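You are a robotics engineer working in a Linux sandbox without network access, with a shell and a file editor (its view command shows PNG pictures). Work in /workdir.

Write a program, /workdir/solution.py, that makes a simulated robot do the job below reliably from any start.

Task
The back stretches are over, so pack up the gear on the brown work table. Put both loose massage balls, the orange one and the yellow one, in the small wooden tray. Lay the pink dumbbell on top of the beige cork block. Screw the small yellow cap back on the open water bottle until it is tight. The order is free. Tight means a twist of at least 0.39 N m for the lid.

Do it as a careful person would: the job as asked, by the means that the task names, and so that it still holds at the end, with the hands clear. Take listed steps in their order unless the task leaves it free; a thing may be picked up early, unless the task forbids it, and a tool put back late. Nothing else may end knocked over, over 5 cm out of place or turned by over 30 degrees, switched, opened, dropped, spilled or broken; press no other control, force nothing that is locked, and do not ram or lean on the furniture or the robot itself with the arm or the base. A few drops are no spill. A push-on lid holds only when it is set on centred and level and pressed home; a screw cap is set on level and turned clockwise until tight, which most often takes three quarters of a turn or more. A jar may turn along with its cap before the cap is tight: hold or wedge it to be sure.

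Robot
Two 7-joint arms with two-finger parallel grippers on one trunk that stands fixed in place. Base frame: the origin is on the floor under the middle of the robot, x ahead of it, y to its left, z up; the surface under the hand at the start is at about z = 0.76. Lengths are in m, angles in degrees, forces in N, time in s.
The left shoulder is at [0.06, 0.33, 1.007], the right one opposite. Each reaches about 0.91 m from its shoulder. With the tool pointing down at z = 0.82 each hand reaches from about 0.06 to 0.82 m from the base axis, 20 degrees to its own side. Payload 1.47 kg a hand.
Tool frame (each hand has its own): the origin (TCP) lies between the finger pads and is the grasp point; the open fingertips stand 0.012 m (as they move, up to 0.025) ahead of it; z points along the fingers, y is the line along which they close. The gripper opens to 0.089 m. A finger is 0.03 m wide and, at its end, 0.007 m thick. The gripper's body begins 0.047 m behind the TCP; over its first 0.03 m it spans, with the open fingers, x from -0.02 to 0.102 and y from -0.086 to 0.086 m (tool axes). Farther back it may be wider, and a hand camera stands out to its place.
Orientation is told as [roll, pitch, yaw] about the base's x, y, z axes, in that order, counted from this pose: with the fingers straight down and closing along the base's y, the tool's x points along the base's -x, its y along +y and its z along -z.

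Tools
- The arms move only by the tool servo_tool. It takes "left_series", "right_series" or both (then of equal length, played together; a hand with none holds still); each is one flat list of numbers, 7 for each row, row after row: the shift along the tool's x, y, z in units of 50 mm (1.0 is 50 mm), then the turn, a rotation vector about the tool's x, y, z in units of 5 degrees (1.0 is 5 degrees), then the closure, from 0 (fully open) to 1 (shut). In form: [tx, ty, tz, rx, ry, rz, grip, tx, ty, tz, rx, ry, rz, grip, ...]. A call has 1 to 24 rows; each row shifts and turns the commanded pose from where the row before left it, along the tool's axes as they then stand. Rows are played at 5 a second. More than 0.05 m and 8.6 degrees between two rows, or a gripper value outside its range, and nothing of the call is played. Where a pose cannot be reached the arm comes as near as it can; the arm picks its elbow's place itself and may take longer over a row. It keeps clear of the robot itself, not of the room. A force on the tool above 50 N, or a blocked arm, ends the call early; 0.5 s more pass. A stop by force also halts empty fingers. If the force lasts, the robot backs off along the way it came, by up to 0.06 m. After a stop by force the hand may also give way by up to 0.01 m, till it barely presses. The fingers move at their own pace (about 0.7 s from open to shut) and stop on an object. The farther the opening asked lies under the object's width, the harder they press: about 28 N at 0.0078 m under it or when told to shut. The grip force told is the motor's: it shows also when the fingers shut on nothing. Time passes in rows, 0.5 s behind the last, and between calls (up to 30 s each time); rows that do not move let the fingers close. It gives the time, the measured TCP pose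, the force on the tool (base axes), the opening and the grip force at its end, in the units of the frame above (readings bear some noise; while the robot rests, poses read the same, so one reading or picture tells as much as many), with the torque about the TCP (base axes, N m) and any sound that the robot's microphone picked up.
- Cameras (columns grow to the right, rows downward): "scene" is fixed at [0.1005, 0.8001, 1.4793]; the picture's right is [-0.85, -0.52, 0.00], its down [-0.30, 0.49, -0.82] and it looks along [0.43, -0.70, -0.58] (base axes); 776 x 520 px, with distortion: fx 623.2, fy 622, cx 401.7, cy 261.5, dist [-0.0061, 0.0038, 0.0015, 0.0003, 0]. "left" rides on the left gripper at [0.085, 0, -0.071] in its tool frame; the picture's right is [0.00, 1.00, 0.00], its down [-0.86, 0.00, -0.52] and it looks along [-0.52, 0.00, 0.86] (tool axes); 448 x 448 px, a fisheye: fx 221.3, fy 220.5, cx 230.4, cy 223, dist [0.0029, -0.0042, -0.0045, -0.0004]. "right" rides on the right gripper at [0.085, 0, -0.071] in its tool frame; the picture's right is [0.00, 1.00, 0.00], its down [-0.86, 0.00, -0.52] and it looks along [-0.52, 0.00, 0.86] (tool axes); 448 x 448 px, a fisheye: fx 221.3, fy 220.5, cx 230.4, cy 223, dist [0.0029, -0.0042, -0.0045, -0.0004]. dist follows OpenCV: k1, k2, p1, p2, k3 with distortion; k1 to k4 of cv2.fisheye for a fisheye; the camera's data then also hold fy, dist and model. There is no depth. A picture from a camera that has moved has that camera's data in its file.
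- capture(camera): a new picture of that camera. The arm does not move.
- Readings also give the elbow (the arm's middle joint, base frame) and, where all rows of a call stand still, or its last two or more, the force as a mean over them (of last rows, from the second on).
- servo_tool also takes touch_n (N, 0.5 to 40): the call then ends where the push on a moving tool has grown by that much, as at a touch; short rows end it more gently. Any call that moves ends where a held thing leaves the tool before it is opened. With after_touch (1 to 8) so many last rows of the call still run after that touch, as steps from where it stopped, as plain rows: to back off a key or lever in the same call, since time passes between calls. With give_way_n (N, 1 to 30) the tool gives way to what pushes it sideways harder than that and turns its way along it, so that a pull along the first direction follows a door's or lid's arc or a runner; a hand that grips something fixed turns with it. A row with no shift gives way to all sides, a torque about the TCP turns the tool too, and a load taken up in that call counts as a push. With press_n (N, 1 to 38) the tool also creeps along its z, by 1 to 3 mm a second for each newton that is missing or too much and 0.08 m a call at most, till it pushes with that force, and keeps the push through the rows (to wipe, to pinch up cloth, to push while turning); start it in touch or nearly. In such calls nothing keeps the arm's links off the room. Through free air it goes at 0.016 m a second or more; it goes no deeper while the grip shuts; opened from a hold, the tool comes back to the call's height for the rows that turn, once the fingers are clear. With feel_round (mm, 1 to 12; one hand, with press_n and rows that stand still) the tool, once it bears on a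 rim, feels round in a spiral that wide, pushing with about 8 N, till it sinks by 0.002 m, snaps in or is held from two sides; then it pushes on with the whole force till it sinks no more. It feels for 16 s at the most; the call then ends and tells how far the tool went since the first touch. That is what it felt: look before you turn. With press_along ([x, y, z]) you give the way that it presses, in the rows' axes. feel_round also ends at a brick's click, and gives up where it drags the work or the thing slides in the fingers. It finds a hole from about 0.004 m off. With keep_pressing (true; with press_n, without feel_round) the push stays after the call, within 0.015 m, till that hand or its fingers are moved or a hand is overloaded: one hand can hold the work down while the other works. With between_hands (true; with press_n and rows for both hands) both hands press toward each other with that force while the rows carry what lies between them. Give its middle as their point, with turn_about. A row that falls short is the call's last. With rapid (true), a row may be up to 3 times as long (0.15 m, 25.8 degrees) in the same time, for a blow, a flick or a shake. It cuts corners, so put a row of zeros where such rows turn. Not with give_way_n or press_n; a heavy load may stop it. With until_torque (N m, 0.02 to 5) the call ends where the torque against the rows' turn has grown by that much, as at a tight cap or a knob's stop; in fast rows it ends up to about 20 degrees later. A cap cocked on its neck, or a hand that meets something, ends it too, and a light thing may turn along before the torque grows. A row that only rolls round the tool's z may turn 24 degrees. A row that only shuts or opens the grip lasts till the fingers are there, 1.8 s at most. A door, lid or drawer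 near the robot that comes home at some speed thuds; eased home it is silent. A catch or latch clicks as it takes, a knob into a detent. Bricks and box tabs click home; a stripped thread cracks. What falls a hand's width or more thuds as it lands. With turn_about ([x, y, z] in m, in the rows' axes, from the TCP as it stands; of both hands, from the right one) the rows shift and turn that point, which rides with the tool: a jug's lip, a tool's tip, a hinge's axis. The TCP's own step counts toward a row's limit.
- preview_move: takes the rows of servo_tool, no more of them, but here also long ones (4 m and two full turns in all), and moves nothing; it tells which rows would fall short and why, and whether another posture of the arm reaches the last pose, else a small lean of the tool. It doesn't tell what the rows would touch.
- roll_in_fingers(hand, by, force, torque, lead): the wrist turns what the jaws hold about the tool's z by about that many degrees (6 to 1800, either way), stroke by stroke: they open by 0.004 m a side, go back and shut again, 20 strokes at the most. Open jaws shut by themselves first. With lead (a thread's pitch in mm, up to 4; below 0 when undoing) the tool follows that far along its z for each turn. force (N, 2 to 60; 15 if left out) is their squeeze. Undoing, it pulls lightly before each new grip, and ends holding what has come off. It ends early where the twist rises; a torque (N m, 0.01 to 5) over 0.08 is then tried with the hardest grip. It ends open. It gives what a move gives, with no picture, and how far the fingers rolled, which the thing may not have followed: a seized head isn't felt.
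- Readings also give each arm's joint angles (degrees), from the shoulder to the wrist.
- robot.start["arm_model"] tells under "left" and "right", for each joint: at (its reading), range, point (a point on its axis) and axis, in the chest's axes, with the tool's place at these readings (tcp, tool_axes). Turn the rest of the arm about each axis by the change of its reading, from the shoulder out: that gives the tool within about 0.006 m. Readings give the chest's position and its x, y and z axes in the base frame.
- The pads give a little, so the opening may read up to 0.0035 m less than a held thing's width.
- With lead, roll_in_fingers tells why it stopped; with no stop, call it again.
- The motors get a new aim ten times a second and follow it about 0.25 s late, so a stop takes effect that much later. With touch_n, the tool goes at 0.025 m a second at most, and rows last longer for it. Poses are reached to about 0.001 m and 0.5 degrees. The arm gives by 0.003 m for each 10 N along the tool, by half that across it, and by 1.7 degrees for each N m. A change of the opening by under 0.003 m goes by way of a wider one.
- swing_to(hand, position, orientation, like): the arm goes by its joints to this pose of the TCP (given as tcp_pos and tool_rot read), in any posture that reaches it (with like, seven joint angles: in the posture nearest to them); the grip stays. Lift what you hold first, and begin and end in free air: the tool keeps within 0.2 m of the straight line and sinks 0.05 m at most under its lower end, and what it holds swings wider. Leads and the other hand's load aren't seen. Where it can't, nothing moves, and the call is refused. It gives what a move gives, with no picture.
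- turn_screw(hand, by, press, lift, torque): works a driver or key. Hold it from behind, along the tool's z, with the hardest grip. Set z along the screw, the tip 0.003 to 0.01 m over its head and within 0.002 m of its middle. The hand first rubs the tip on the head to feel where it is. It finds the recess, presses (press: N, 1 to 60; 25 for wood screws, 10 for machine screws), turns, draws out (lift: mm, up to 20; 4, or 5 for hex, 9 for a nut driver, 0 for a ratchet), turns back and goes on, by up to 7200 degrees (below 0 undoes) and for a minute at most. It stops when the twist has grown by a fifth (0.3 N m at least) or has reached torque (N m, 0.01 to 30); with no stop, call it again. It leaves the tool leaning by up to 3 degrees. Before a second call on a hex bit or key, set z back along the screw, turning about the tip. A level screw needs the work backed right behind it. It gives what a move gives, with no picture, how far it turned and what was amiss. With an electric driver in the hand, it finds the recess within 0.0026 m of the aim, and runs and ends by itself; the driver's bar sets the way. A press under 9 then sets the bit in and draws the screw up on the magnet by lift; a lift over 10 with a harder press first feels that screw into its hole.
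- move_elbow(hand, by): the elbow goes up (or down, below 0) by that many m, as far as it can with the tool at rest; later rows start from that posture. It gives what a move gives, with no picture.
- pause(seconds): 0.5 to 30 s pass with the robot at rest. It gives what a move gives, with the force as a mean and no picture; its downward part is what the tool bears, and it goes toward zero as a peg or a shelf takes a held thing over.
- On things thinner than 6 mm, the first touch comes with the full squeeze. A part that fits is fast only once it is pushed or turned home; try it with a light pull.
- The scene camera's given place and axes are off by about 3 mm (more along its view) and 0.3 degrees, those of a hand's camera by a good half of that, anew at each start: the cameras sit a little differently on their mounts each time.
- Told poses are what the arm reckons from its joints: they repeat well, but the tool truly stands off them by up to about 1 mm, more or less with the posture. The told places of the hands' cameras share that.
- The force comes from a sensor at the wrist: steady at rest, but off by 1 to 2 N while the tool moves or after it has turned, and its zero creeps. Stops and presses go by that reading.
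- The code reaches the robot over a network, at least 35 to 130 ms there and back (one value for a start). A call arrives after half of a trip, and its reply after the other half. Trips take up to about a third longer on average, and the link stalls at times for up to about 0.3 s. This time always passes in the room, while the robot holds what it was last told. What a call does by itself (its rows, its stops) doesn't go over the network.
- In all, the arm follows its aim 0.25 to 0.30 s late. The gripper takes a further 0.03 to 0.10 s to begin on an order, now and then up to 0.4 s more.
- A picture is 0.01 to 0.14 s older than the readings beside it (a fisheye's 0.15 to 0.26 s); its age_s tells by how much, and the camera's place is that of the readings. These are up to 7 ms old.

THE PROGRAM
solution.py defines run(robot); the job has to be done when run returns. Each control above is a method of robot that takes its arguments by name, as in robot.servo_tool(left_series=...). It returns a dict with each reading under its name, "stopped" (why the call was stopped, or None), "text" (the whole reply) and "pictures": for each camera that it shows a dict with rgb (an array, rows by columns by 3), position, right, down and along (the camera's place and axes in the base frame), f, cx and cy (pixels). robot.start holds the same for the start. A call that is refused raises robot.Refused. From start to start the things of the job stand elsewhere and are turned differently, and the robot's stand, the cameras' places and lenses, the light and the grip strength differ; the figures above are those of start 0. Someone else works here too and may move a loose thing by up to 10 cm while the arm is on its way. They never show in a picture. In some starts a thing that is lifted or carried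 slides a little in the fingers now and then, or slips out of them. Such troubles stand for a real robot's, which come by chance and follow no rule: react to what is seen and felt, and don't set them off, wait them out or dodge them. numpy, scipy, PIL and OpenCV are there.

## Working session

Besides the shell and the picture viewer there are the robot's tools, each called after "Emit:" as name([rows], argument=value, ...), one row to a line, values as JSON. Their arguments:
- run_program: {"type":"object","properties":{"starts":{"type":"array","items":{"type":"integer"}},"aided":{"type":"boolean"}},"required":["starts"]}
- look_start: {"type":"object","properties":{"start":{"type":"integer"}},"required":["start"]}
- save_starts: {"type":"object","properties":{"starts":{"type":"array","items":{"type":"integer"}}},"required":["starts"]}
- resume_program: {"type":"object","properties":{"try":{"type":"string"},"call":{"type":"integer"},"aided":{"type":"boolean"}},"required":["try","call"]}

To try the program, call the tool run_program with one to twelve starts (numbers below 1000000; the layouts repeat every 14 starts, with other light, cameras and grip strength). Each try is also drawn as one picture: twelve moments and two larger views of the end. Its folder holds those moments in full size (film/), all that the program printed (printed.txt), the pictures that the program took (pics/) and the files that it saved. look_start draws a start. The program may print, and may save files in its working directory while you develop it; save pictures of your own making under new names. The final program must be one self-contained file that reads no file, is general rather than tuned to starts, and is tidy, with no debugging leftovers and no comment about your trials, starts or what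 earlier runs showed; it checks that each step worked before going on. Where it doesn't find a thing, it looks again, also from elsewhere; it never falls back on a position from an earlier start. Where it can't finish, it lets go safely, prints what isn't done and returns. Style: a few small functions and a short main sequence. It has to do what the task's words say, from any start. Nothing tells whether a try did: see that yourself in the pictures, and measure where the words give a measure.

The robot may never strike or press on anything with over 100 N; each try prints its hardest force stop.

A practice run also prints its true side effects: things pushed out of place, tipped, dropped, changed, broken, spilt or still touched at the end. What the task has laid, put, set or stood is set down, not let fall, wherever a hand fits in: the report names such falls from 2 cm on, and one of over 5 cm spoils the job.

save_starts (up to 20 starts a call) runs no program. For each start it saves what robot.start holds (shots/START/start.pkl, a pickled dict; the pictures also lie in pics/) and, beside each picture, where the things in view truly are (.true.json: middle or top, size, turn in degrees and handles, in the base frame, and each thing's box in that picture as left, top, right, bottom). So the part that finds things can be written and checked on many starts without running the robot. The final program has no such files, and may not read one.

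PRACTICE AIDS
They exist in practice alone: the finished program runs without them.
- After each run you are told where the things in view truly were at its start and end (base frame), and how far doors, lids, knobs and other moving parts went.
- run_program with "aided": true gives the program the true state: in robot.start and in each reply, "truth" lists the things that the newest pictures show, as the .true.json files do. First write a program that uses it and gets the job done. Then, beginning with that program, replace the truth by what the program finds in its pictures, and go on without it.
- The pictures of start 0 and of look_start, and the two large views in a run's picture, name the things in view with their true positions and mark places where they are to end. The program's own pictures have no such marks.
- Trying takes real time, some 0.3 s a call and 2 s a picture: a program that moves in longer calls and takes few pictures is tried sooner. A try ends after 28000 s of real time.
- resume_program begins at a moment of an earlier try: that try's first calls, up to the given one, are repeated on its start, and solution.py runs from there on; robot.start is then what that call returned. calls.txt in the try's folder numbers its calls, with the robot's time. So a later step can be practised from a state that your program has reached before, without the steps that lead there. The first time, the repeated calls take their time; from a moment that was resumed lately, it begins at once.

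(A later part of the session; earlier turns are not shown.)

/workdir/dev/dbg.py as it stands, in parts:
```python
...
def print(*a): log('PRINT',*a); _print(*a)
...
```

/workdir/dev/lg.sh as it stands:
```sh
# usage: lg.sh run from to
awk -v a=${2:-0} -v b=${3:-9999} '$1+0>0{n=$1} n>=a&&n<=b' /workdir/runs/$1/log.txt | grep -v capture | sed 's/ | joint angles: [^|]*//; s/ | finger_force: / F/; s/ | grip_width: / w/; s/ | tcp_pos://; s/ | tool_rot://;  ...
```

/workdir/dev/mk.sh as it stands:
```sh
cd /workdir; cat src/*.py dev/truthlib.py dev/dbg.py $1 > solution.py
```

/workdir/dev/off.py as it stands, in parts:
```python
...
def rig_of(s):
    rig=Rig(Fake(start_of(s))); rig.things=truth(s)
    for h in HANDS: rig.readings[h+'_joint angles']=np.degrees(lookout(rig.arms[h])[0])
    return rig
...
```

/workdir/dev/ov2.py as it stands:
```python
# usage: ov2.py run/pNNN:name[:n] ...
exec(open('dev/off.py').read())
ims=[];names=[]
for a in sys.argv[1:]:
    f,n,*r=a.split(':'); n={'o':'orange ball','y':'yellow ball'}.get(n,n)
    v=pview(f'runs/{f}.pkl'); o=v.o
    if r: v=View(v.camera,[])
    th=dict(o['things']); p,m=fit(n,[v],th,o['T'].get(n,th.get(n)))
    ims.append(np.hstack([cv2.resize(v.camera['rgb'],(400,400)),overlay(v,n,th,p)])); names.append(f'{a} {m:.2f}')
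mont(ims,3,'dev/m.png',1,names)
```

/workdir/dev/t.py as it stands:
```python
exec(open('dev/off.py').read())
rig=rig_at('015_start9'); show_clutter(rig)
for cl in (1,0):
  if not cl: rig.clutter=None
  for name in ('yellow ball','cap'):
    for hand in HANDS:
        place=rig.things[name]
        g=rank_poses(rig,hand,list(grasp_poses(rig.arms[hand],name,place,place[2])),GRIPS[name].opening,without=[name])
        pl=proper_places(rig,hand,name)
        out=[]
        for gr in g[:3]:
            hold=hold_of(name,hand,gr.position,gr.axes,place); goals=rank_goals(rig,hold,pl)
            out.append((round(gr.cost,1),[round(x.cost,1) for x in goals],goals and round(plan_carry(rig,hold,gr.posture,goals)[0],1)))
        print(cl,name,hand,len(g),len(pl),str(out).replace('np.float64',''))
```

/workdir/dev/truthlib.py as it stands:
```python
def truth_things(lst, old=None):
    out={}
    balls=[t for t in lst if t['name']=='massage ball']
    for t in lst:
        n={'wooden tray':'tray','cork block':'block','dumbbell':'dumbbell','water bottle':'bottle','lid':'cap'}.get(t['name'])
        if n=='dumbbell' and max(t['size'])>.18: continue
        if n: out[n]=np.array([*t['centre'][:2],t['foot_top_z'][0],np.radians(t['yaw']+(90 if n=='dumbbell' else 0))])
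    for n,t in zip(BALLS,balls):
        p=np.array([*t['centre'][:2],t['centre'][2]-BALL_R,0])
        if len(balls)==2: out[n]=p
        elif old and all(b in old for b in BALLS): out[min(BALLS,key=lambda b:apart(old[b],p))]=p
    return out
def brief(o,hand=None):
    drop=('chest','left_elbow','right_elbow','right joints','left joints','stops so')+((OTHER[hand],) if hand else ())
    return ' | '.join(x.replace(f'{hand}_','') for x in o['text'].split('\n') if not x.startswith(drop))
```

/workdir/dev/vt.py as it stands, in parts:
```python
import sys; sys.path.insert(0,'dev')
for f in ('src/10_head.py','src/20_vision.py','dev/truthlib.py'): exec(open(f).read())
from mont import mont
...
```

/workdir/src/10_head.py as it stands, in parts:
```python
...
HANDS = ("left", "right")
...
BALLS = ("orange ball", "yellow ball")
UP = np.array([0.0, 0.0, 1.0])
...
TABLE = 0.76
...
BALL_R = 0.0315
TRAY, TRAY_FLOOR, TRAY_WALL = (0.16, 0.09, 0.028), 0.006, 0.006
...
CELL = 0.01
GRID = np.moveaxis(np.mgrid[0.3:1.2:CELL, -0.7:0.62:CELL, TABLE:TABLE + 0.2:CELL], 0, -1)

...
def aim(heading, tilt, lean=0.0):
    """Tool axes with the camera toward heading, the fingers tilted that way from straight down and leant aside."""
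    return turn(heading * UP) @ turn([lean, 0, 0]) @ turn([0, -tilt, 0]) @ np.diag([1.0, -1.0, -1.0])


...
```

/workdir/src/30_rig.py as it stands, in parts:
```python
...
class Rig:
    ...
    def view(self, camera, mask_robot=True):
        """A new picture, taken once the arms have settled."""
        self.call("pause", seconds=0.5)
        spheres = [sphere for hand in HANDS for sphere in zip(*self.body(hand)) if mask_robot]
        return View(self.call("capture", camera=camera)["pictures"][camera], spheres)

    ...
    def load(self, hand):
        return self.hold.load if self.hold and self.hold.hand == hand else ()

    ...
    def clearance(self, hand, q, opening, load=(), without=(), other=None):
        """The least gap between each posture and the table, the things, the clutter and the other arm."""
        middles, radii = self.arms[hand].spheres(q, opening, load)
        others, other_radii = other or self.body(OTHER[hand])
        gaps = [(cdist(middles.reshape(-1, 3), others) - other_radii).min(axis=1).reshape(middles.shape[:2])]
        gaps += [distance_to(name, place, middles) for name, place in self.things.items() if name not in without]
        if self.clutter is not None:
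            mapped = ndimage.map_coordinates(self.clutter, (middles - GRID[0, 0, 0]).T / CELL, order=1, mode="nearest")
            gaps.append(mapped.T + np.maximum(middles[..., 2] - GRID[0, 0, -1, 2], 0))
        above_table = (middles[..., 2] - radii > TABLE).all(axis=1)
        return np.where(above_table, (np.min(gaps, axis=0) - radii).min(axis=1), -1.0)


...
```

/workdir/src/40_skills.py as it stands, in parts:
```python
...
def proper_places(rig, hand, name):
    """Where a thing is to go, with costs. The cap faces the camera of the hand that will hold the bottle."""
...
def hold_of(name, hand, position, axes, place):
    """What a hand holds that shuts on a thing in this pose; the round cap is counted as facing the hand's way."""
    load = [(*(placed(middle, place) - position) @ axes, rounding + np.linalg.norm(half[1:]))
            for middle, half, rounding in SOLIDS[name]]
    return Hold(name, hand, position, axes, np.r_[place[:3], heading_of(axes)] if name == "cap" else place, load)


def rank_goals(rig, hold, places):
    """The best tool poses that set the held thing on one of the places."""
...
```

View /workdir/dev/m.png

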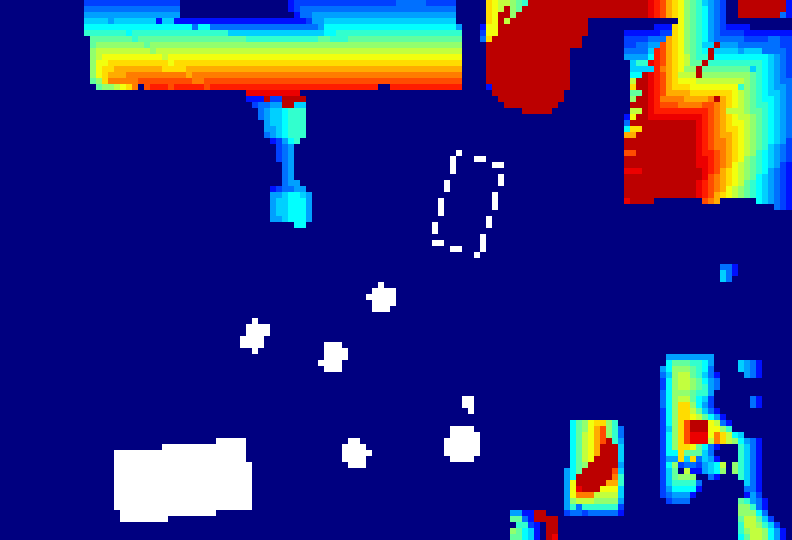

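```bash
cd /workdir && python3 - <<'E'
p='src/30_rig.py'; s=open(p).read()
a=s.index('            mapped = ndimage.map_coordinates'); b=s.index('        above_table =')
s=s[:a]+'''            nearest = np.clip(middles, GRID[0, 0, 0], GRID[-1, -1, -1])
            mapped = ndimage.map_coordinates(self.clutter, (nearest - GRID[0, 0, 0]).T / CELL, order=1, mode="nearest")
            gaps.append(np.hypot(np.maximum(mapped.T, 0), np.linalg.norm(middles - nearest, axis=-1)))
'''+s[b:]
open(p,'w').write(s)
p='src/10_head.py'; s=open(p).read()
s=s.replace('TABLE:TABLE + 0.2:CELL','TABLE:TABLE + 0.135:CELL')
open(p,'w').write(s)
E
python3 dev/t.py | head -4; sh dev/mk.sh
```

```text
1 yellow ball left 158 3 [((0.3), [], []), ((0.3), [], []), ((0.3), [], [])]
1 yellow ball right 180 3 [((0.3), [(1.6), (1.6), (1.7)], (1.6)), ((0.3), [(1.6), (1.6), (1.7)], (1.6)), ((0.3), [(1.6), (1.6), (1.7)], (1.6))]
1 cap left 2 2 [((4.5), [(2.1)], (inf)), ((4.6), [(1.9)], (inf))]
1 cap right 12 2 [((1.7), [(0.6), (0.6)], (1.4)), ((1.8), [(0.6), (0.6)], (1.3)), ((2.5), [(0.6), (0.6)], (2.0))]
```

Emit:
run_program(starts=[9,11,13,0,2,3], aided=true)

```text
start 9: the program ran to its end; ended at 323 s after 198 calls; force stops 0; side effects: none; picture: runs/017_start9/film.png
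truly, at the start (base frame, m): massage ball middle [0.438, 0.016, 0.791], turned 27.0 degrees; wooden tray middle [0.853, -0.168, 0.774], turned 164.0 degrees; massage ball middle [0.695, -0.024, 0.791], turned -105.0 degrees; dumbbell middle [0.616, 0.121, 0.785], turned -15.0 degrees; cork block middle [0.394, 0.304, 0.798], turned 96.0 degrees; water bottle middle [0.451, -0.16, 0.866], turned 99.0 degrees; timer start button middle [0.383, -0.378, 0.83], slid to -0.0 (shut 0.0, open 0.002); timer dial middle [0.453, -0.378, 0.843], turned to 0.0 degrees (shut 0.0, open 240.0); hold timer middle [0.42, -0.38, 0.795], turned 180.0 degrees; lid middle [0.52, -0.17, 0.766], turned -90.0 degrees
truly, at the end (base frame, m): massage ball middle [0.89, -0.171, 0.797], turned -11.0 degrees; wooden tray middle [0.852, -0.165, 0.774], turned 164.0 degrees; massage ball middle [0.821, -0.157, 0.797], turned -132.0 degrees; dumbbell middle [0.391, 0.306, 0.861], turned -173.0 degrees; cork block middle [0.394, 0.304, 0.798], turned 96.0 degrees; water bottle middle [0.452, -0.16, 0.866], turned 99.0 degrees; lid middle [0.452, -0.16, 0.97], turned -97.0 degrees; timer dial middle [0.453, -0.378, 0.843], turned to 0.0 degrees (shut 0.0, open 240.0); timer start button middle [0.383, -0.378, 0.83], slid to -0.0 (shut 0.0, open 0.002); hold timer middle [0.42, -0.38, 0.795], turned 180.0 degrees; massager power button middle [0.48, -0.53, 0.821], slid to -0.0 (shut 0.0, open 0.002); right massage head middle [0.413, -0.575, 0.832], turned to 0.0 degrees (shut 0.0, open 360.0); left massage head middle [0.541, -0.575, 0.832], turned to -0.0 degrees (shut 0.0, open 360.0); back massager middle [0.48, -0.57, 0.79], turned 180.0 degrees
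truly, parts that move: timer start button slides from 0 (shut) to 2 (open) mm: -0 at the start, -0 to -0 on the way, -0 at the end; timer dial turns from 0 (shut) to 240 (open) degrees: 0 at the start, 0 to 0 on the way, 0 at the end; massager power button slides from 0 (shut) to 2 (open) mm: -0 at the start, -0 to -0 on the way, -0 at the end; right massage head turns from 0 (shut) to 360 (open) degrees: 0 at the start, 0 to 0 on the way, 0 at the end; left massage head turns from 0 (shut) to 360 (open) degrees: -0 at the start, -0 to -0 on the way, -0 at the end
Looking again, since the tray is not where it was.
Looking again, since the left hand did not arrive: stopped in row 7 (left hand): the held thing left the tool; the commanded pose is now the measured one.
Looking again, since the left hand did not arrive: stopped in row 11 (left hand): the held thing left the tool; the commanded pose is now the measured one.
The gear is packed up.

start 11: the program ran to its end; ended at 718 s after 374 calls; force stops 0; side effects: water bottle/cap is still touched; picture: runs/017_start11/film.png
truly, at the start (base frame, m): massage ball middle [0.517, -0.077, 0.791], turned -166.0 degrees; wooden tray middle [0.898, -0.049, 0.774], turned 161.0 degrees; massage ball middle [0.495, -0.291, 0.791], turned -96.0 degrees; dumbbell middle [0.684, -0.073, 0.785], turned -127.0 degrees; cork block middle [0.523, 0.098, 0.798], turned 169.0 degrees; water bottle middle [0.591, -0.341, 0.866], turned 46.0 degrees; timer start button middle [0.383, -0.428, 0.83], slid to -0.0 (shut 0.0, open 0.002); timer dial middle [0.453, -0.428, 0.843], turned to 0.0 degrees (shut 0.0, open 240.0); lid middle [0.52, -0.22, 0.766], turned -90.0 degrees
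truly, at the end (base frame, m): massage ball middle [0.893, -0.056, 0.797], turned 165.0 degrees; wooden tray middle [0.865, -0.043, 0.774], turned 161.0 degrees; massage ball middle [0.83, -0.031, 0.797], turned -110.0 degrees; dumbbell middle [0.684, -0.073, 0.785], turned -127.0 degrees; cork block middle [0.523, 0.098, 0.798], turned 169.0 degrees; water bottle middle [0.595, -0.343, 0.866], turned 53.0 degrees; lid middle [0.596, -0.347, 0.979], turned 176.0 degrees; timer dial middle [0.453, -0.428, 0.843], turned to 0.0 degrees (shut 0.0, open 240.0); hold timer middle [0.42, -0.43, 0.795], turned -180.0 degrees; timer start button middle [0.383, -0.428, 0.83], slid to -0.0 (shut 0.0, open 0.002); tumbler middle [0.7, -0.53, 0.806], turned -90.0 degrees; massager power button middle [0.48, -0.58, 0.821], slid to -0.0 (shut 0.0, open 0.002); left massage head middle [0.541, -0.625, 0.832], turned to -0.0 degrees (shut 0.0, open 360.0); back massager middle [0.48, -0.62, 0.79], turned 180.0 degrees; right massage head middle [0.413, -0.625, 0.832], turned to 0.0 degrees (shut 0.0, open 360.0); teaspoon middle [0.81, -0.57, 0.767], turned -87.0 degrees
truly, parts that move: timer start button slides from 0 (shut) to 2 (open) mm: -0 at the start, -0 to -0 on the way, -0 at the end; timer dial turns from 0 (shut) to 240 (open) degrees: 0 at the start, 0 to 0 on the way, 0 at the end; left massage head turns from 0 (shut) to 360 (open) degrees: -0 at the start, -0 to -0 on the way, -0 at the end; massager power button slides from 0 (shut) to 2 (open) mm: -0 at the start, -0 to -0 on the way, -0 at the end; right massage head turns from 0 (shut) to 360 (open) degrees: 0 at the start, 0 to 0 on the way, 0 at the end
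Looking again, since the cap is stuck before it is home.
Looking again, since the cap does not go over the neck.
Looking again, since the cap does not go over the neck.
Looking again, since the right hand did not arrive: stopped in row 4 (right hand): the force on the tool changed by as much as was asked; the commanded pose now lies on the row's line, as far along as the tool got.
Looking again, since the right hand did not arrive: stopped in row 1 (right hand): the force on the tool changed by as much as was asked; the commanded pose now lies on the row's line, as far along as the tool got.
Looking again, since the cap does not come to rest where it should.
Looking again, since the cap does not come to rest where it should.
Looking again, since the cap does not come to rest where it should.
Looking again, since the right hand did not arrive: stopped in row 2 (right hand): the force on the tool changed by as much as was asked; the commanded pose now lies on the row's line, as far along as the tool got.
Looking again, since the right hand did not arrive: stopped in row 1 (right hand): the force on the tool changed by as much as was asked; the commanded pose now lies on the row's line, as far along as the tool got.
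Not done: cap, dumbbell.

start 13: the program ran to its end; ended at 610 s after 358 calls; force stops 0; side effects: water bottle/cap is still touched; picture: runs/017_start13/film.png
truly, at the start (base frame, m): massage ball middle [0.426, 0.014, 0.791], turned 122.0 degrees; wooden tray middle [0.686, -0.184, 0.774], turned -111.0 degrees; massage ball middle [0.792, -0.332, 0.791], turned 89.0 degrees; dumbbell middle [0.754, 0.236, 0.785], turned 159.0 degrees; cork block middle [0.504, 0.325, 0.798], turned -103.0 degrees; water bottle middle [0.483, -0.21, 0.866], turned -108.0 degrees; timer start button middle [0.433, -0.378, 0.83], slid to -0.0 (shut 0.0, open 0.002); timer dial middle [0.503, -0.378, 0.843], turned to 0.0 degrees (shut 0.0, open 240.0)
truly, at the end (base frame, m): massage ball middle [0.702, -0.149, 0.797], turned 86.0 degrees; wooden tray middle [0.687, -0.184, 0.774], turned -111.0 degrees; massage ball middle [0.671, -0.22, 0.797], turned 143.0 degrees; dumbbell middle [0.754, 0.236, 0.785], turned 159.0 degrees; cork block middle [0.504, 0.325, 0.798], turned -103.0 degrees; water bottle middle [0.484, -0.207, 0.866], turned -107.0 degrees; lid middle [0.485, -0.21, 0.98], turned 149.0 degrees; timer dial middle [0.503, -0.378, 0.843], turned to 0.0 degrees (shut 0.0, open 240.0); timer start button middle [0.433, -0.378, 0.83], slid to -0.0 (shut 0.0, open 0.002); hold timer middle [0.47, -0.38, 0.795], turned 180.0 degrees; massager power button middle [0.53, -0.53, 0.821], slid to -0.0 (shut 0.0, open 0.002); right massage head middle [0.463, -0.575, 0.832], turned to 0.0 degrees (shut 0.0, open 360.0); left massage head middle [0.591, -0.575, 0.832], turned to -0.0 degrees (shut 0.0, open 360.0); back massager middle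 [0.53, -0.57, 0.79], turned 180.0 degrees; tumbler middle [0.75, -0.48, 0.806], turned -90.0 degrees
truly, parts that move: timer start button slides from 0 (shut) to 2 (open) mm: -0 at the start, -0 to -0 on the way, -0 at the end; timer dial turns from 0 (shut) to 240 (open) degrees: 0 at the start, 0 to 0 on the way, 0 at the end; right massage head turns from 0 (shut) to 360 (open) degrees: 0 at the start, 0 to 0 on the way, 0 at the end; left massage head turns from 0 (shut) to 360 (open) degrees: -0 at the start, -0 to -0 on the way, -0 at the end; massager power button slides from 0 (shut) to 2 (open) mm: -0 at the start, -0 to -0 on the way, -0 at the end
Looking again, since the bottle is not to be seen.
Looking again, since the cap is stuck before it is home.
Looking again, since the cap does not go over the neck.
Looking again, since the right hand did not arrive: stopped in row 3 (right hand): the force on the tool changed by as much as was asked; the commanded pose now lies on the row's line, as far along as the tool got.
Looking again, since the right hand did not arrive: stopped in row 1 (right hand): the force on the tool changed by as much as was asked; the commanded pose now lies on the row's line, as far along as the tool got.
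Looking again, since the cap does not come to rest where it should.
Looking again, since the cap does not come to rest where it should.
Looking again, since the cap does not come to rest where it should.
Looking again, since the right hand did not arrive: stopped in row 2 (right hand): the force on the tool changed by as much as was asked; the commanded pose now lies on the row's line, as far along as the tool got.
Looking again, since the right hand did not arrive: stopped in row 1 (right hand): the force on the tool changed by as much as was asked; the commanded pose now lies on the row's line, as far along as the tool got.
Not done: cap, dumbbell.

start 0: the program ran to its end; ended at 750 s after 395 calls; force stops 0; side effects: water bottle/cap is still touched; picture: runs/017_start0/film.png
truly, at the start (base frame, m): massage ball middle [0.437, 0.127, 0.791], turned 27.0 degrees; wooden tray middle [0.89, -0.028, 0.774], turned -89.0 degrees; massage ball middle [0.869, -0.224, 0.791], turned 93.0 degrees; dumbbell middle [0.701, 0.261, 0.785], turned 45.0 degrees; cork block middle [0.508, 0.328, 0.798], turned 95.0 degrees; water bottle middle [0.55, 0.086, 0.866], turned -107.0 degrees; lid middle [0.52, -0.17, 0.766], turned -90.0 degrees; timer dial middle [0.453, -0.378, 0.843], turned to 0.0 degrees (shut 0.0, open 240.0); timer start button middle [0.383, -0.378, 0.83], slid to -0.0 (shut 0.0, open 0.002); hold timer middle [0.42, -0.38, 0.795], turned -180.0 degrees
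truly, at the end (base frame, m): massage ball middle [0.837, 0.017, 0.797], turned -27.0 degrees; wooden tray middle [0.842, -0.023, 0.774], turned -83.0 degrees; massage ball middle [0.852, -0.061, 0.797], turned 150.0 degrees; dumbbell middle [0.701, 0.261, 0.785], turned 45.0 degrees; cork block middle [0.508, 0.328, 0.798], turned 95.0 degrees; water bottle middle [0.552, 0.087, 0.866], turned -108.0 degrees; lid middle [0.551, 0.088, 0.98], turned 40.0 degrees; timer dial middle [0.453, -0.378, 0.843], turned to 0.0 degrees (shut 0.0, open 240.0); timer start button middle [0.383, -0.378, 0.83], slid to -0.0 (shut 0.0, open 0.002); hold timer middle [0.42, -0.38, 0.795], turned -180.0 degrees; massager power button middle [0.48, -0.53, 0.821], slid to -0.0 (shut 0.0, open 0.002); right massage head middle [0.413, -0.575, 0.832], turned to 0.0 degrees (shut 0.0, open 360.0); left massage head middle [0.541, -0.575, 0.832], turned to -0.0 degrees (shut 0.0, open 360.0); back massager middle [0.48, -0.57, 0.79], turned 180.0 degrees; dumbbell middle [0.92, 0.13, 0.792], turned -87.0 degrees
truly, parts that move: timer dial turns from 0 (shut) to 240 (open) degrees: 0 at the start, 0 to 0 on the way, 0 at the end; timer start button slides from 0 (shut) to 2 (open) mm: -0 at the start, -0 to -0 on the way, -0 at the end; massager power button slides from 0 (shut) to 2 (open) mm: -0 at the start, -0 to -0 on the way, -0 at the end; right massage head turns from 0 (shut) to 360 (open) degrees: 0 at the start, 0 to 0 on the way, 0 at the end; left massage head turns from 0 (shut) to 360 (open) degrees: -0 at the start, -0 to -0 on the way, -0 at the end
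Looking again, since the tray is not where it was.
Looking again, since the cap is stuck before it is home.
Looking again, since the cap does not go over the neck.
Looking again, since the cap does not go over the neck.
Looking again, since the left hand did not arrive: stopped in row 4 (left hand): the force on the tool changed by as much as was asked; the commanded pose now lies on the row's line, as far along as the tool got.
Looking again, since the left hand did not arrive: stopped in row 1 (left hand): the force on the tool changed by as much as was asked; the commanded pose now lies on the row's line, as far along as the tool got.
Looking again, since the cap does not come to rest where it should.
Looking again, since the cap does not come to rest where it should.
Looking again, since the cap does not come to rest where it should.
Looking again, since the left hand did not arrive: stopped in row 2 (left hand): the force on the tool changed by as much as was asked; the commanded pose now lies on the row's line, as far along as the tool got.
Looking again, since the left hand did not arrive: stopped in row 1 (left hand): the force on the tool changed by as much as was asked; the commanded pose now lies on the row's line, as far along as the tool got.
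Not done: cap, dumbbell.

start 2: the program ran to its end; ended at 613 s after 292 calls; force stops 0; side effects: none; picture: runs/017_start2/film.png
truly, at the start (base frame, m): massage ball middle [0.734, -0.075, 0.791], turned 113.0 degrees; wooden tray middle [0.833, -0.282, 0.774], turned 174.0 degrees; massage ball middle [0.526, -0.08, 0.791], turned 120.0 degrees; dumbbell middle [0.516, 0.056, 0.785], turned -109.0 degrees; cork block middle [0.62, 0.259, 0.798], turned -29.0 degrees; water bottle middle [0.401, -0.115, 0.866], turned 91.0 degrees; timer start button middle [0.383, -0.428, 0.83], slid to -0.0 (shut 0.0, open 0.002); timer dial middle [0.453, -0.428, 0.843], turned to 0.0 degrees (shut 0.0, open 240.0); lid middle [0.52, -0.22, 0.766], turned -90.0 degrees; hold timer middle [0.42, -0.43, 0.795], turned 180.0 degrees
truly, at the end (base frame, m): massage ball middle [0.868, -0.287, 0.797], turned 105.0 degrees; wooden tray middle [0.832, -0.284, 0.774], turned 174.0 degrees; massage ball middle [0.798, -0.278, 0.797], turned 99.0 degrees; dumbbell middle [0.62, 0.258, 0.861], turned -120.0 degrees; cork block middle [0.62, 0.259, 0.798], turned -29.0 degrees; water bottle middle [0.397, -0.117, 0.866], turned 82.0 degrees; timer dial middle [0.453, -0.428, 0.843], turned to 0.0 degrees (shut 0.0, open 240.0); timer start button middle [0.383, -0.428, 0.83], slid to -0.0 (shut 0.0, open 0.002); hold timer middle [0.42, -0.43, 0.795], turned 180.0 degrees; massager power button middle [0.48, -0.58, 0.821], slid to -0.0 (shut 0.0, open 0.002); right massage head middle [0.413, -0.625, 0.832], turned to 0.0 degrees (shut 0.0, open 360.0); left massage head middle [0.541, -0.625, 0.832], turned to -0.0 degrees (shut 0.0, open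 360.0); back massager middle [0.48, -0.62, 0.79], turned 180.0 degrees
truly, parts that move: timer start button slides from 0 (shut) to 2 (open) mm: -0 at the start, -0 to -0 on the way, -0 at the end; timer dial turns from 0 (shut) to 240 (open) degrees: 0 at the start, 0 to 0 on the way, 0 at the end; massager power button slides from 0 (shut) to 2 (open) mm: -0 at the start, -0 to -0 on the way, -0 at the end; right massage head turns from 0 (shut) to 360 (open) degrees: 0 at the start, 0 to 0 on the way, 0 at the end; left massage head turns from 0 (shut) to 360 (open) degrees: -0 at the start, -0 to -0 on the way, -0 at the end
Looking again, since the cap is stuck before it is home.
Looking again, since the cap does not go over the neck.
Looking again, since the cap does not go over the neck.
Not done: cap.

start 3: the program ran to its end; ended at 228 s after 132 calls; force stops 0; side effects: none; picture: runs/017_start3/film.png
truly, at the start (base frame, m): massage ball middle [0.405, -0.167, 0.791], turned -176.0 degrees; wooden tray middle [0.774, -0.109, 0.774], turned -137.0 degrees; massage ball middle [0.655, -0.373, 0.791], turned 29.0 degrees; dumbbell middle [0.832, 0.232, 0.785], turned -135.0 degrees; cork block middle [0.418, 0.217, 0.798], turned 88.0 degrees; water bottle middle [0.601, 0.072, 0.866], turned -97.0 degrees; timer dial middle [0.453, -0.428, 0.843], turned to 0.0 degrees (shut 0.0, open 240.0); timer start button middle [0.383, -0.428, 0.83], slid to -0.0 (shut 0.0, open 0.002)
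truly, at the end (base frame, m): massage ball middle [0.802, -0.079, 0.797], turned 165.0 degrees; wooden tray middle [0.77, -0.107, 0.774], turned -136.0 degrees; massage ball middle [0.748, -0.129, 0.797], turned 59.0 degrees; dumbbell middle [0.419, 0.215, 0.861], turned -1.0 degrees; cork block middle [0.418, 0.217, 0.798], turned 88.0 degrees; water bottle middle [0.602, 0.072, 0.866], turned -97.0 degrees; timer dial middle [0.453, -0.428, 0.843], turned to 0.0 degrees (shut 0.0, open 240.0); timer start button middle [0.383, -0.428, 0.83], slid to -0.0 (shut 0.0, open 0.002); hold timer middle [0.42, -0.43, 0.795], turned 180.0 degrees; massager power button middle [0.48, -0.58, 0.821], slid to -0.0 (shut 0.0, open 0.002); right massage head middle [0.413, -0.625, 0.832], turned to 0.0 degrees (shut 0.0, open 360.0); left massage head middle [0.541, -0.625, 0.832], turned to -0.0 degrees (shut 0.0, open 360.0); lid middle [0.602, 0.072, 0.97], turned -61.0 degrees; back massager middle [0.48, -0.62, 0.79], turned 180.0 degrees
truly, parts that move: timer dial turns from 0 (shut) to 240 (open) degrees: 0 at the start, 0 to 0 on the way, 0 at the end; timer start button slides from 0 (shut) to 2 (open) mm: -0 at the start, -0 to -0 on the way, -0 at the end; massager power button slides from 0 (shut) to 2 (open) mm: -0 at the start, -0 to -0 on the way, -0 at the end; right massage head turns from 0 (shut) to 360 (open) degrees: 0 at the start, 0 to 0 on the way, 0 at the end; left massage head turns from 0 (shut) to 360 (open) degrees: -0 at the start, -0 to -0 on the way, -0 at the end
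The gear is packed up.
```

```bash
cd /workdir && for s in 9 3 11 13 0 2; do echo == $s; sh dev/lg.sh 017_start$s | awk '/PRINT.*stuck/{exit} /GAP|roll_in|press_n/{print}' | sed "s/'press_along': [^]]*]//; s/{'by.*3} 0//" | cut -c1-230; done
```

```text
== 9
96 sv right {'press_n': 6} 5 @149.1 [0.4517,-0.1632,0.9975] [0.3,-24.4,68.9] f [-1.3,1.9,4.8] t [0.15,0.14,0.0] w0.0312 F27.8
GAP 5.0 [ 1. 0. 207.]
101 roll_in_fingers right  @187.7 [0.4532,-0.16,0.9875] [-0.1,-0.3,-138.0] f [-0.1,0.3,-0.2] t [-0.03,-0.04,0.01] w0.0464 F0.1| fingers rolled: 248.0 | strokes: 4 | stopped: the twist at the wrist rose to the to
GAP 1.8 [ 0. -1. 204.]
== 3
81 sv left {'press_n': 6} 5 @129.7 [0.6047,0.0751,1.0017] [0.0,8.1,66.7] f [-0.7,0.1,6.1] t [-0.09,0.11,-0.01] w0.0312 F27.6
GAP 10.8 [ 2. 1. 213.]
84 sv left {'press_n': 6,'feel_round': 6} 5 @134.2 [0.6036,0.0741,0.9953] [0.7,7.8,66.8] f [0.0,-0.2,-0.1] t [-0.06,0.01,0.0] w0.0312 F28.0| the left tool went since the first touch: [-0.001,-0.0009,-0.0064] | row 5 (left hand): i
GAP 4.2 [ 0. 0. 206.]
89 roll_in_fingers left  @163.7 [0.6022,0.072,0.9909] [-0.3,-0.2,44.3] f [-0.5,0.2,-0.6] t [-0.04,-0.06,0.01] w0.0473 F0.0| fingers rolled: 211.0 | strokes: 3 | stopped: the twist at the wrist rose to the torque
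GAP 1.0 [ 0. 0. 204.]
== 11
93 sv right {'press_n': 6} 5 @158.7 [0.5916,-0.3392,0.9921] [-0.2,-0.1,-81.3] f [-2.5,0.0,7.2] t [0.02,0.12,0.0] w0.0313 F28.3
GAP 4.4 [ 1. -1. 207.]
98 roll_in_fingers right  @188.9 [0.5905,-0.3423,0.9866] [0.1,0.6,176.7] f [-0.1,-0.3,-0.2] t [0.06,0.02,0.0] w0.0471 F0.0| fingers rolled: 262.0 | strokes: 4 | stopped: the twist at the wrist rose to the torque
GAP inf [ -1. -1. 204.]
== 13
139 sv right {'press_n': 6} 5 @227.2 [0.4814,-0.2058,1.001] [0.3,-8.0,-82.0] f [0.3,-0.3,5.9] t [-0.06,0.03,-0.02] w0.0312 F27.8
GAP 12.0 [ -1. 1. 213.]
142 sv right {'press_n': 6,'feel_round': 6} 5 @233.4 [0.4826,-0.2086,0.9946] [0.0,-7.2,-81.5] f [0.3,0.4,0.3] t [0.02,-0.04,0.0] w0.0312 F27.7| the right tool went since the first touch: [0.0011,-0.0026,-0.0065] | row 5 (right han
GAP 4.2 [ 0. -1. 206.]
147 roll_in_fingers right  @262.3 [0.482,-0.2113,0.9906] [0.3,-0.1,-167.1] f [-1.3,-1.0,0.2] t [0.17,-0.22,-0.04] w0.0476 F0.1| fingers rolled: 243.0 | strokes: 4 | stopped: the twist at the wrist rose to the to
GAP inf [ 0. 0. 204.]
== 0
112 sv left {'press_n': 6} 5 @185.2 [0.5505,0.0888,0.993] [-0.1,-0.2,-109.4] f [-1.8,0.8,6.2] t [0.12,0.2,-0.01] w0.0311 F27.9
GAP 4.0 [ 0. 0. 206.]
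117 roll_in_fingers left  @215.3 [0.5499,0.087,0.9869] [0.3,0.2,165.5] f [-0.5,-0.5,-0.3] t [0.08,-0.05,0.01] w0.0472 F0.0| fingers rolled: 252.0 | strokes: 4 | stopped: the twist at the wrist rose to the torque
GAP inf [ 0. 0. 204.]
== 2
81 sv right {'press_n': 6} 5 @128.3 [0.4002,-0.1122,0.9996] [-0.7,0.1,97.4] f [-0.7,-0.2,6.4] t [-0.09,-0.03,-0.01] w0.0313 F27.6
GAP 10.8 [ -1. 1. 213.]
84 sv right {'press_n': 6,'feel_round': 6} 5 @133.9 [0.4006,-0.1144,0.9935] [0.1,-0.4,97.4] f [-0.1,0.2,1.0] t [0.0,0.01,-0.02] w0.0313 F27.8| the right tool went since the first touch: [0.0008,-0.0022,-0.0063] | row 5 (right hand
GAP 4.4 [ 0. -1. 207.]
89 roll_in_fingers right  @171.6 [0.4003,-0.1159,0.991] [0.2,1.0,-170.2] f [0.0,-0.2,0.1] t [0.03,0.0,-0.01] w0.0473 F0.0| fingers rolled: 255.0 | strokes: 4 | stopped: the twist at the wrist rose to the torque 
GAP inf [ 0. 0. 204.]
```

```bash
cd /workdir && sh dev/lg.sh 017_start11 116 160 | sed "s/'press_along': [^]]*]//; s/ t \[[^]]*\]//" | cut -c1-210; cat > dev/pics.py <<'E'
# usage: pics.py run n n n ...
import pickle,cv2,numpy as np,sys
ims=[]
for a in sys.argv[1:]:
    if not a.isdigit(): run=a; continue
    o=pickle.load(open(f'runs/{run}/p{int(a):03d}.pkl','rb'))
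    for k,c in o['pictures'].items():
        im=cv2.resize(c['rgb'],(448,448)); cv2.putText(im,f'{run} {a} {k}',(5,20),0,.5,(255,255,0),1); ims.append(im)
while len(ims)%3: ims.append(ims[0]*0)
cv2.imwrite('dev/m.png',np.vstack([np.hstack(ims[i:i+3]) for i in range(0,len(ims),3)])[...,::-1])
E
ls runs/017_start11/p1[0-5]*.pkl | tr '\n' ' ' | sed 's/runs[^ ]*\/p//g'
```

```text
117 swing_to right 0 @214.5 [0.4197,-0.4006,1.1599] [0.1,26.0,-168.7] f [0.0,-0.1,-0.1] w0.0459 F0.1
 FIND orange ball [ 0.8979 -0.0559 0.766 -0.3294] 1.04 err [4.9 0.1 0.5] -0.0
 FIND yellow ball [ 0.8319 -0.03 0.766 -0.3462] 1.11 err [1.9 1. 0.5] -0.0
 FIND dumbbell [ 0.6887 -0.0723 0.76 2.4789] 1.08 err [4.7 0.7 0. ] -1.0
 FIND cap [ 0.5932 -0.339 0.964 0. ] 1.06 err [1.2 1. 1. ] -0.0
 FIND block [0.5265 0.0998 0.76 2.9518] 1.28 err [3.5 1.8 0. ] 0.1
 FIND tray [ 0.8689 -0.0434 0.76 2.8087] 0.89 err [ 3.9 -0.4 0. ] -0.1
122 sv right 2 @225.0 [0.4201,-0.4004,1.1599] [0.1,25.8,-168.6] f [-0.2,-0.2,-0.3] w0.0521 F0.0
123 swing_to right 0 @226.9 [0.5937,-0.3385,1.0605] [0.0,-0.2,179.8] f [-0.3,-0.1,0.0] w0.0521 F0.0
 FIT cap [ 0.5961 -0.3417 0.964 0. ] 0.79 err [ 4.1 -1.7 1. ] -0.0
126 sv right {'touch_n': 4} 2 @230.4 [0.5959,-0.3419,1.0257] [0.0,-0.1,-179.7] f [0.1,-0.2,-0.3] w0.0521 F0.0
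 FIT cap [ 0.5971 -0.342 0.964 0. ] 0.79 err [ 5.1 -2. 1. ] -0.0
129 sv right {'touch_n': 4} 2 @233.8 [0.5972,-0.3422,0.9906] [-0.1,0.3,179.8] f [0.0,0.4,-0.1] w0.0521 F0.0
130 sv right 2 @235.3 [0.5971,-0.3421,0.9907] [-0.1,0.3,179.8] f [-0.2,0.6,0.0] w0.0313 F28.1
131 sv left 2 @238.1 [0.4203,0.3996,1.1596] [0.1,25.9,168.4] f [-1.3,-1.7,1.4] w0.0887 F0.1
132 swing_to left 0 @241.0 [0.6044,0.0559,1.1139] [23.0,60.4,126.7] f [-1.8,-1.5,1.5] w0.0887 F0.0
133 swing_to left 0 @243.0 [0.5814,-0.2646,0.8876] [0.6,88.1,99.2] f [-2.4,-1.6,1.7] w0.0887 F0.0
134 sv left 8 @246.1 [0.5932,-0.3346,0.8856] [0.5,88.1,99.2] f [-1.4,-2.0,1.7] w0.0887 F0.0
135 sv left 2 @247.4 [0.5933,-0.3345,0.8854] [0.8,88.1,99.5] f [-1.6,-2.1,1.7] w0.0701 F0.1
136 sv left 2 @249.3 [0.5923,-0.3351,0.8852] [-1.5,88.1,96.7] f [-5.6,0.0,2.4] w0.0592 F26.8
137 roll_in_fingers right {'by': -540,'force': 20,'torque': 1.0,'lead': -3} 0 @272.1 [0.5946,-0.3421,0.9986] [0.6,0.4,-20.2] f [0.3,0.0,-0.2] w0.0313 F27.5| fingers rolled: -340.0 | strokes: 3 | stopped: it has
138 sv right {'touch_n': 8} 23 @277.4 [0.5942,-0.3422,1.0446] [-0.1,0.4,180.0] f [-0.3,0.0,-0.1] w0.0313 F27.2
 FIT cap [ 0.5995 -0.3432 1.018 0.0018] 0.81 err [ 4.5 -2.2 1. ] -0.0
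 FIT bottle [ 0.5988 -0.3431 0.76 0. ] 0.51 err [ 2.8 -2.1 0. ] -0.0
141 sv right {'touch_n': 4} 21 @283.6 [0.5938,-0.3423,0.9936] [-0.2,0.5,-179.9] f [0.6,-0.3,0.2] w0.0313 F27.9| row 21 (right hand): TOUCH
142 sv right {'press_n': 6} 5 @285.4 [0.5938,-0.3422,0.9936] [-0.3,0.6,-179.9] f [0.5,-0.1,5.7] w0.0313 F28.1
GAP inf [ 0. 0. 206.]
145 sv right {'press_n': 6,'feel_round': 6} 5 @303.6 [0.5943,-0.3397,0.994] [0.2,0.6,180.0] f [0.9,-3.9,5.7] w0.0313 F28.1| the right tool went since the first touch: [0.0001,0.0025,0.0004]
GAP inf [ 0. 2. 207.]
148 sv right 6 @306.8 [0.5938,-0.3397,1.0399] [-0.5,0.0,-179.9] f [-0.1,-0.6,-0.5] w0.0313 F27.8
 FIT cap [ 0.604 -0.3422 1.0194 0.0035] 0.75 err [10. -4.2 6.4] -0.0
 FIT bottle [ 0.5985 -0.3422 0.76 0. ] 0.5 err [ 2.5 -1.2 0. ] -0.0
151 sv right {'touch_n': 4} 22 @312.3 [0.5891,-0.3386,1.0003] [-0.4,0.0,-179.8] f [-0.2,0.3,0.9] w0.0313 F28.0| row 18 (right hand): TOUCH
152 sv right {'press_n': 6} 5 @314.0 [0.5892,-0.3388,1.0001] [-0.4,0.4,-179.8] f [-0.3,0.3,5.4] w0.0313 F27.6
GAP inf [ -6. 3. 213.]
155 sv right {'press_n': 6,'feel_round': 6} 5 @328.3 [0.5939,-0.3436,0.9936] [-1.0,-0.1,-179.6] f [0.7,0.5,0.8] w0.0313 F28.3| the right tool went since the first touch: [0.0052,-0.0044,-0.0065] | row 5 (right 
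GAP inf [ 0. 0. 206.]
158 sv right 5 @331.3 [0.5942,-0.3399,1.0397] [-0.6,0.0,-179.6] f [-0.2,0.2,-0.1] w0.0313 F28.1
 FIT cap [ 0.6051 -0.3425 1.0197 0.007 ] 0.74 err [10.1 -3.5 6.7] -0.0
 FIT bottle [ 0.5979 -0.3439 0.76 0. ] 0.46 err [ 2.9 -1.9 0. ] -0.0
100.pkl 110.pkl 113.pkl 116.pkl 119.pkl 121.pkl 125.pkl 128.pkl 140.pkl 144.pkl 147.pkl 150.pkl 154.pkl 157.pkl 
```

```bash
cd /workdir && for s in 9 0; do sh dev/lg.sh 017_start$s | grep -B7 "PRINT.*tray" | sed "s/ t \[[^]]*\]//" | cut -c1-170; grep -B3 "PRINT.*tray" runs/017_start$s/log.txt | grep capture; done; grep "FIND bottle\|FIND cap\|PRINT.*bottle" runs/017_start13/log.txt | head -12; python3 - <<'E'
import pickle,glob,numpy as np
last=None
for f in sorted(glob.glob('runs/017_start0/p0*.pkl')):
    t=pickle.load(open(f,'rb'))['T'].get('tray')
    if t is not None and (last is None or abs(t-last).max()>1e-4): print(f[-7:],t[:2],np.degrees(t[3])); last=t
E
```

```text
 FIT tray [ 0.8553 -0.1618 0.76 2.8882] 0.77 err [1.3 4.2 0. ] 0.5
47 sv right 3 @71.6 [0.821,-0.1534,0.8593] [-0.4,29.9,180.0] f [-0.2,0.2,-1.8] w0.0628 F28.1
48 sv right {'touch_n': 4} 3 @74.7 [0.8219,-0.1545,0.8045] [-0.1,30.1,-179.6] f [0.5,-0.4,0.8] w0.0628 F28.4| row 3 (right hand): TOUCH
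49 sv right 2 @75.9 [0.8214,-0.1533,0.8038] [-0.2,30.1,-179.6] f [0.4,0.9,-0.8] w0.0708 F0.0
50 sv right 4 @77.4 [0.804,-0.1554,0.8729] [0.1,30.0,-179.4] f [0.4,0.0,0.4] w0.0716 F0.0
 FIT yellow ball [ 0.821 -0.1543 0.766 -0.5145] 0.83 err [0. 2.7 0.5] -0.0
 FIT tray [ 0.8527 -0.1623 0.76 2.8656] 0.39 err [0.7 2.7 0. ] 0.2
PRINT Looking again,since the tray is not where it was.
52 capture right
17 swing_to right 0 @28.0 [0.835,-0.0418,0.8647] [0.0,47.9,-159.5] f [2.5,-4.9,3.6] w0.0016 F0.1
 FIT tray [ 0.8916 -0.0236 0.76 1.5745] 0.85 err [1.6 4.4 0. ] -0.8
20 sv right {'touch_n': 4} 3 @32.9 [0.8617,-0.0304,0.801] [0.0,48.0,-159.5] f [0.9,0.2,1.7] w0.0016 F0.1
21 sv right {'touch_n': 12} 2 @35.2 [0.8203,-0.0288,0.7999] [-0.1,48.1,-160.1] f [0.6,0.5,1.7] w0.0016 F0.3
22 sv right 1 @36.8 [0.824,-0.0293,0.8193] [-0.1,48.1,-159.6] f [0.1,0.1,0.1] w0.0016 F0.0
23 sv right 4 @38.2 [0.7968,-0.04,0.8827] [-0.1,48.1,-159.5] f [0.0,0.3,-0.1] w0.0016 F0.1
 FIT tray [ 0.8488 -0.0185 0.76 1.7204] 0.83 err [1.8 4.5 0. ] -0.4
PRINT Looking again,since the tray is not where it was.
25 capture right
  FIND cap [ 0.5717 -0.169   0.76    0.    ] 0.77 err [1.7 1.  0. ] -0.0
  FIND bottle [ 0.4796 -0.1982  0.76    0.    ] 0.23 err [-3.4 11.8  0. ] -0.0
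  FIND cap [ 0.5718 -0.1682  0.76    0.    ] 0.76 err [1.8 1.8 0. ] -0.0
  FIND bottle [ 0.7691 -0.6459  0.76    0.    ] 0.23 err [ 286.1 -435.9    0. ] -0.0
  FIND cap [ 0.5718 -0.1683  0.76    0.    ] 0.76 err [1.8 1.7 0. ] -0.0
  FIND bottle [ 0.4803 -0.1985  0.76    0.    ] 0.21 err [-2.7 11.5  0. ] -0.0
PRINT Looking again, since the bottle is not to be seen.
  FIND cap [ 0.5713 -0.1686  0.76    0.    ] 1.08 err [1.3 1.4 0. ] -0.0
  FIND bottle [ 0.4793 -0.1981  0.76    0.    ] 0.24 err [-3.7 11.9  0. ] -0.0
  FIND cap [ 0.5715 -0.1679  0.76    0.    ] 1.08 err [1.5 2.1 0. ] -0.0
  FIND bottle [ 0.4835 -0.2063  0.76    0.    ] 0.3 err [0.5 3.7 0. ] -0.0
  FIND cap [ 0.4832 -0.2123  0.964   0.    ] 1.01 err [ 0.2 -1.3  0. ] -0.0
003.pkl [ 0.89  -0.028] -89.0
025.pkl [ 0.847 -0.023] -81.0
062.pkl [ 0.847 -0.022] -81.0
083.pkl [ 0.842 -0.023] -83.0
```

```bash
cd /workdir && python3 dev/ov2.py 017_start9/p052:tray 017_start13/p003:bottle 017_start13/p006:bottle 017_start13/p009:bottle 017_start13/p012:bottle 017_start13/p014:bottle
```

```text
(no output)
```

View /workdir/dev/m.png

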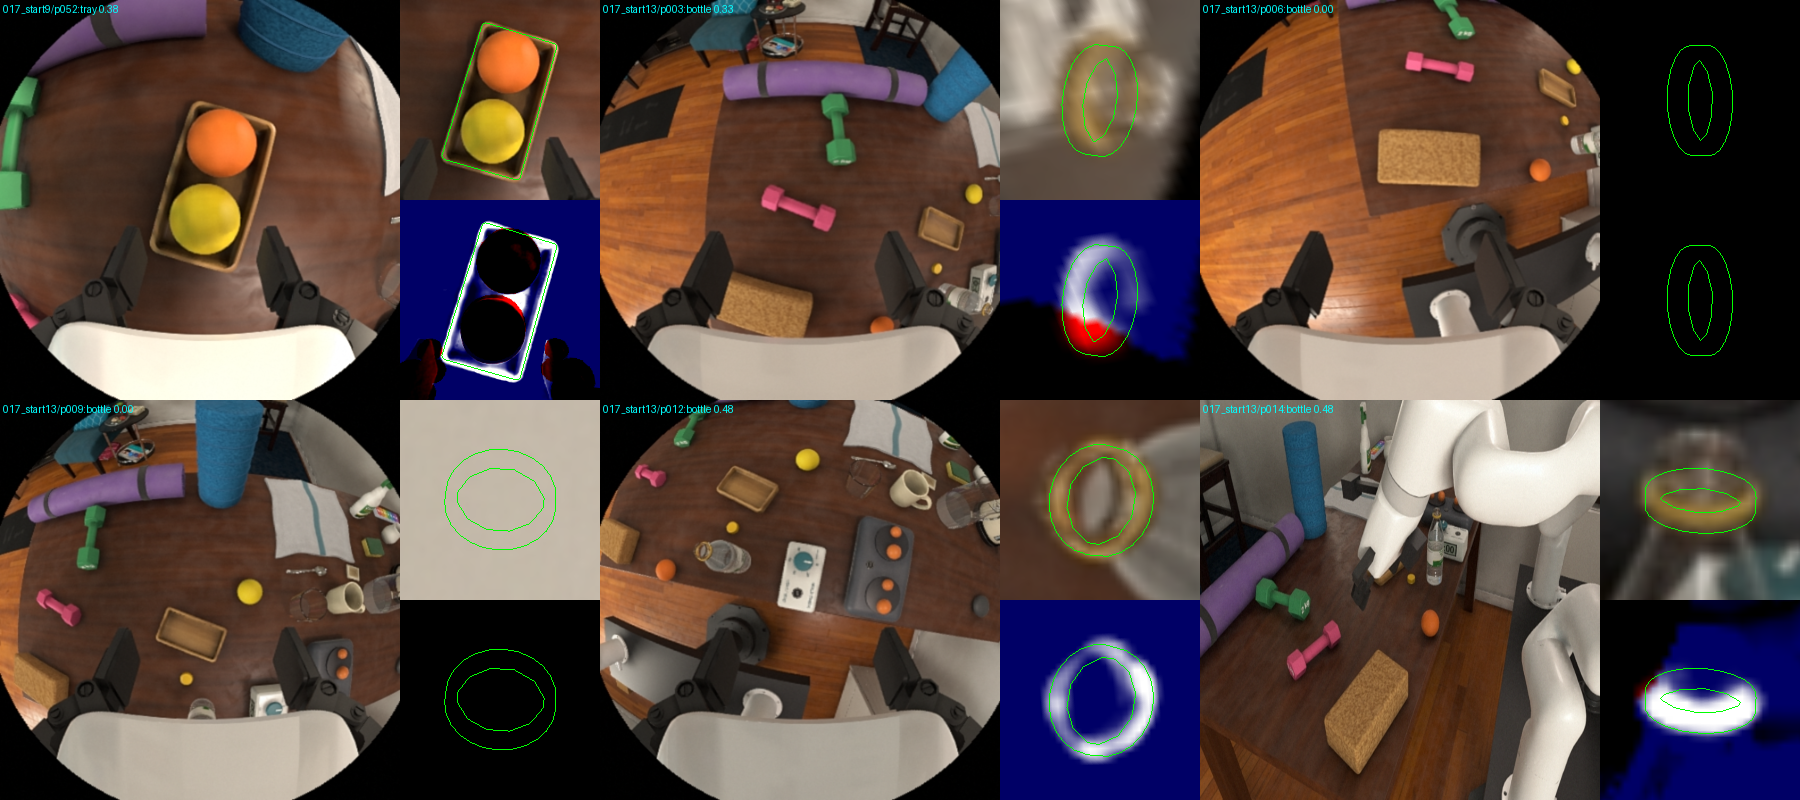

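```bash
cd /workdir && cat > dev/t.py <<'E'
exec(open('dev/off.py').read())
for s,d in ((0,(-1,.1)),(11,(-.96,.28))):
  for mm in (0,10,15,20,25,30,40):
    rig=rig_of(s); rig.things['tray']=rig.things['tray']+np.r_[d,0,0]*mm/1000
    out=[]
    for name in BALLS:
        best=[]
        for hand in HANDS:
            place=rig.things[name]; hold=hold_of(name,hand,place[:3]+.036*UP,aim(0,0),place)
            g=rank_goals(rig,hold,proper_places(rig,hand,name)); best+=g[:1]
            out.append(f'{hand[0]}:'+(f'{g[0].cost:.1f}/t{np.degrees(np.arccos(-g[0].axes[2,2])):.0f}/z{(g[0].position[2]-TABLE-TRAY_FLOOR-BALL_R)*1000:.0f}' if g else '-'))
        if best:
            g=min(best,key=lambda g:g.cost); rig.things[name]=np.r_[(g.position+.005*g.axes[:,2])[:2],TABLE+TRAY_FLOOR,0]
    print(s,mm,out)
E
python3 dev/t.py
```

```text
0 0 ['l:-', 'r:5.6/t56/z27', 'l:-', 'r:5.6/t56/z27']
0 10 ['l:-', 'r:3.6/t54/z17', 'l:-', 'r:4.3/t56/z27']
0 15 ['l:-', 'r:2.7/t54/z17', 'l:-', 'r:3.6/t56/z27']
0 20 ['l:-', 'r:2.3/t54/z17', 'l:-', 'r:3.4/t56/z27']
0 25 ['l:-', 'r:2.1/t54/z17', 'l:-', 'r:3.3/t45/z28']
0 30 ['l:-', 'r:1.9/t54/z17', 'l:-', 'r:3.2/t45/z28']
0 40 ['l:-', 'r:1.8/t54/z17', 'l:-', 'r:2.6/t54/z17']
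11 0 ['l:-', 'r:-', 'l:-', 'r:-']
11 10 ['l:-', 'r:-', 'l:-', 'r:-']
11 15 ['l:-', 'r:-', 'l:-', 'r:-']
11 20 ['l:-', 'r:5.4/t56/z27', 'l:1.9/t42/z18', 'r:1.9/t42/z18']
11 25 ['l:-', 'r:4.4/t54/z17', 'l:1.7/t42/z18', 'r:1.9/t42/z18']
11 30 ['l:-', 'r:3.7/t54/z17', 'l:1.7/t42/z18', 'r:1.7/t42/z18']
11 40 ['l:-', 'r:2.5/t54/z17', 'l:1.6/t42/z18', 'r:1.6/t42/z18']
```

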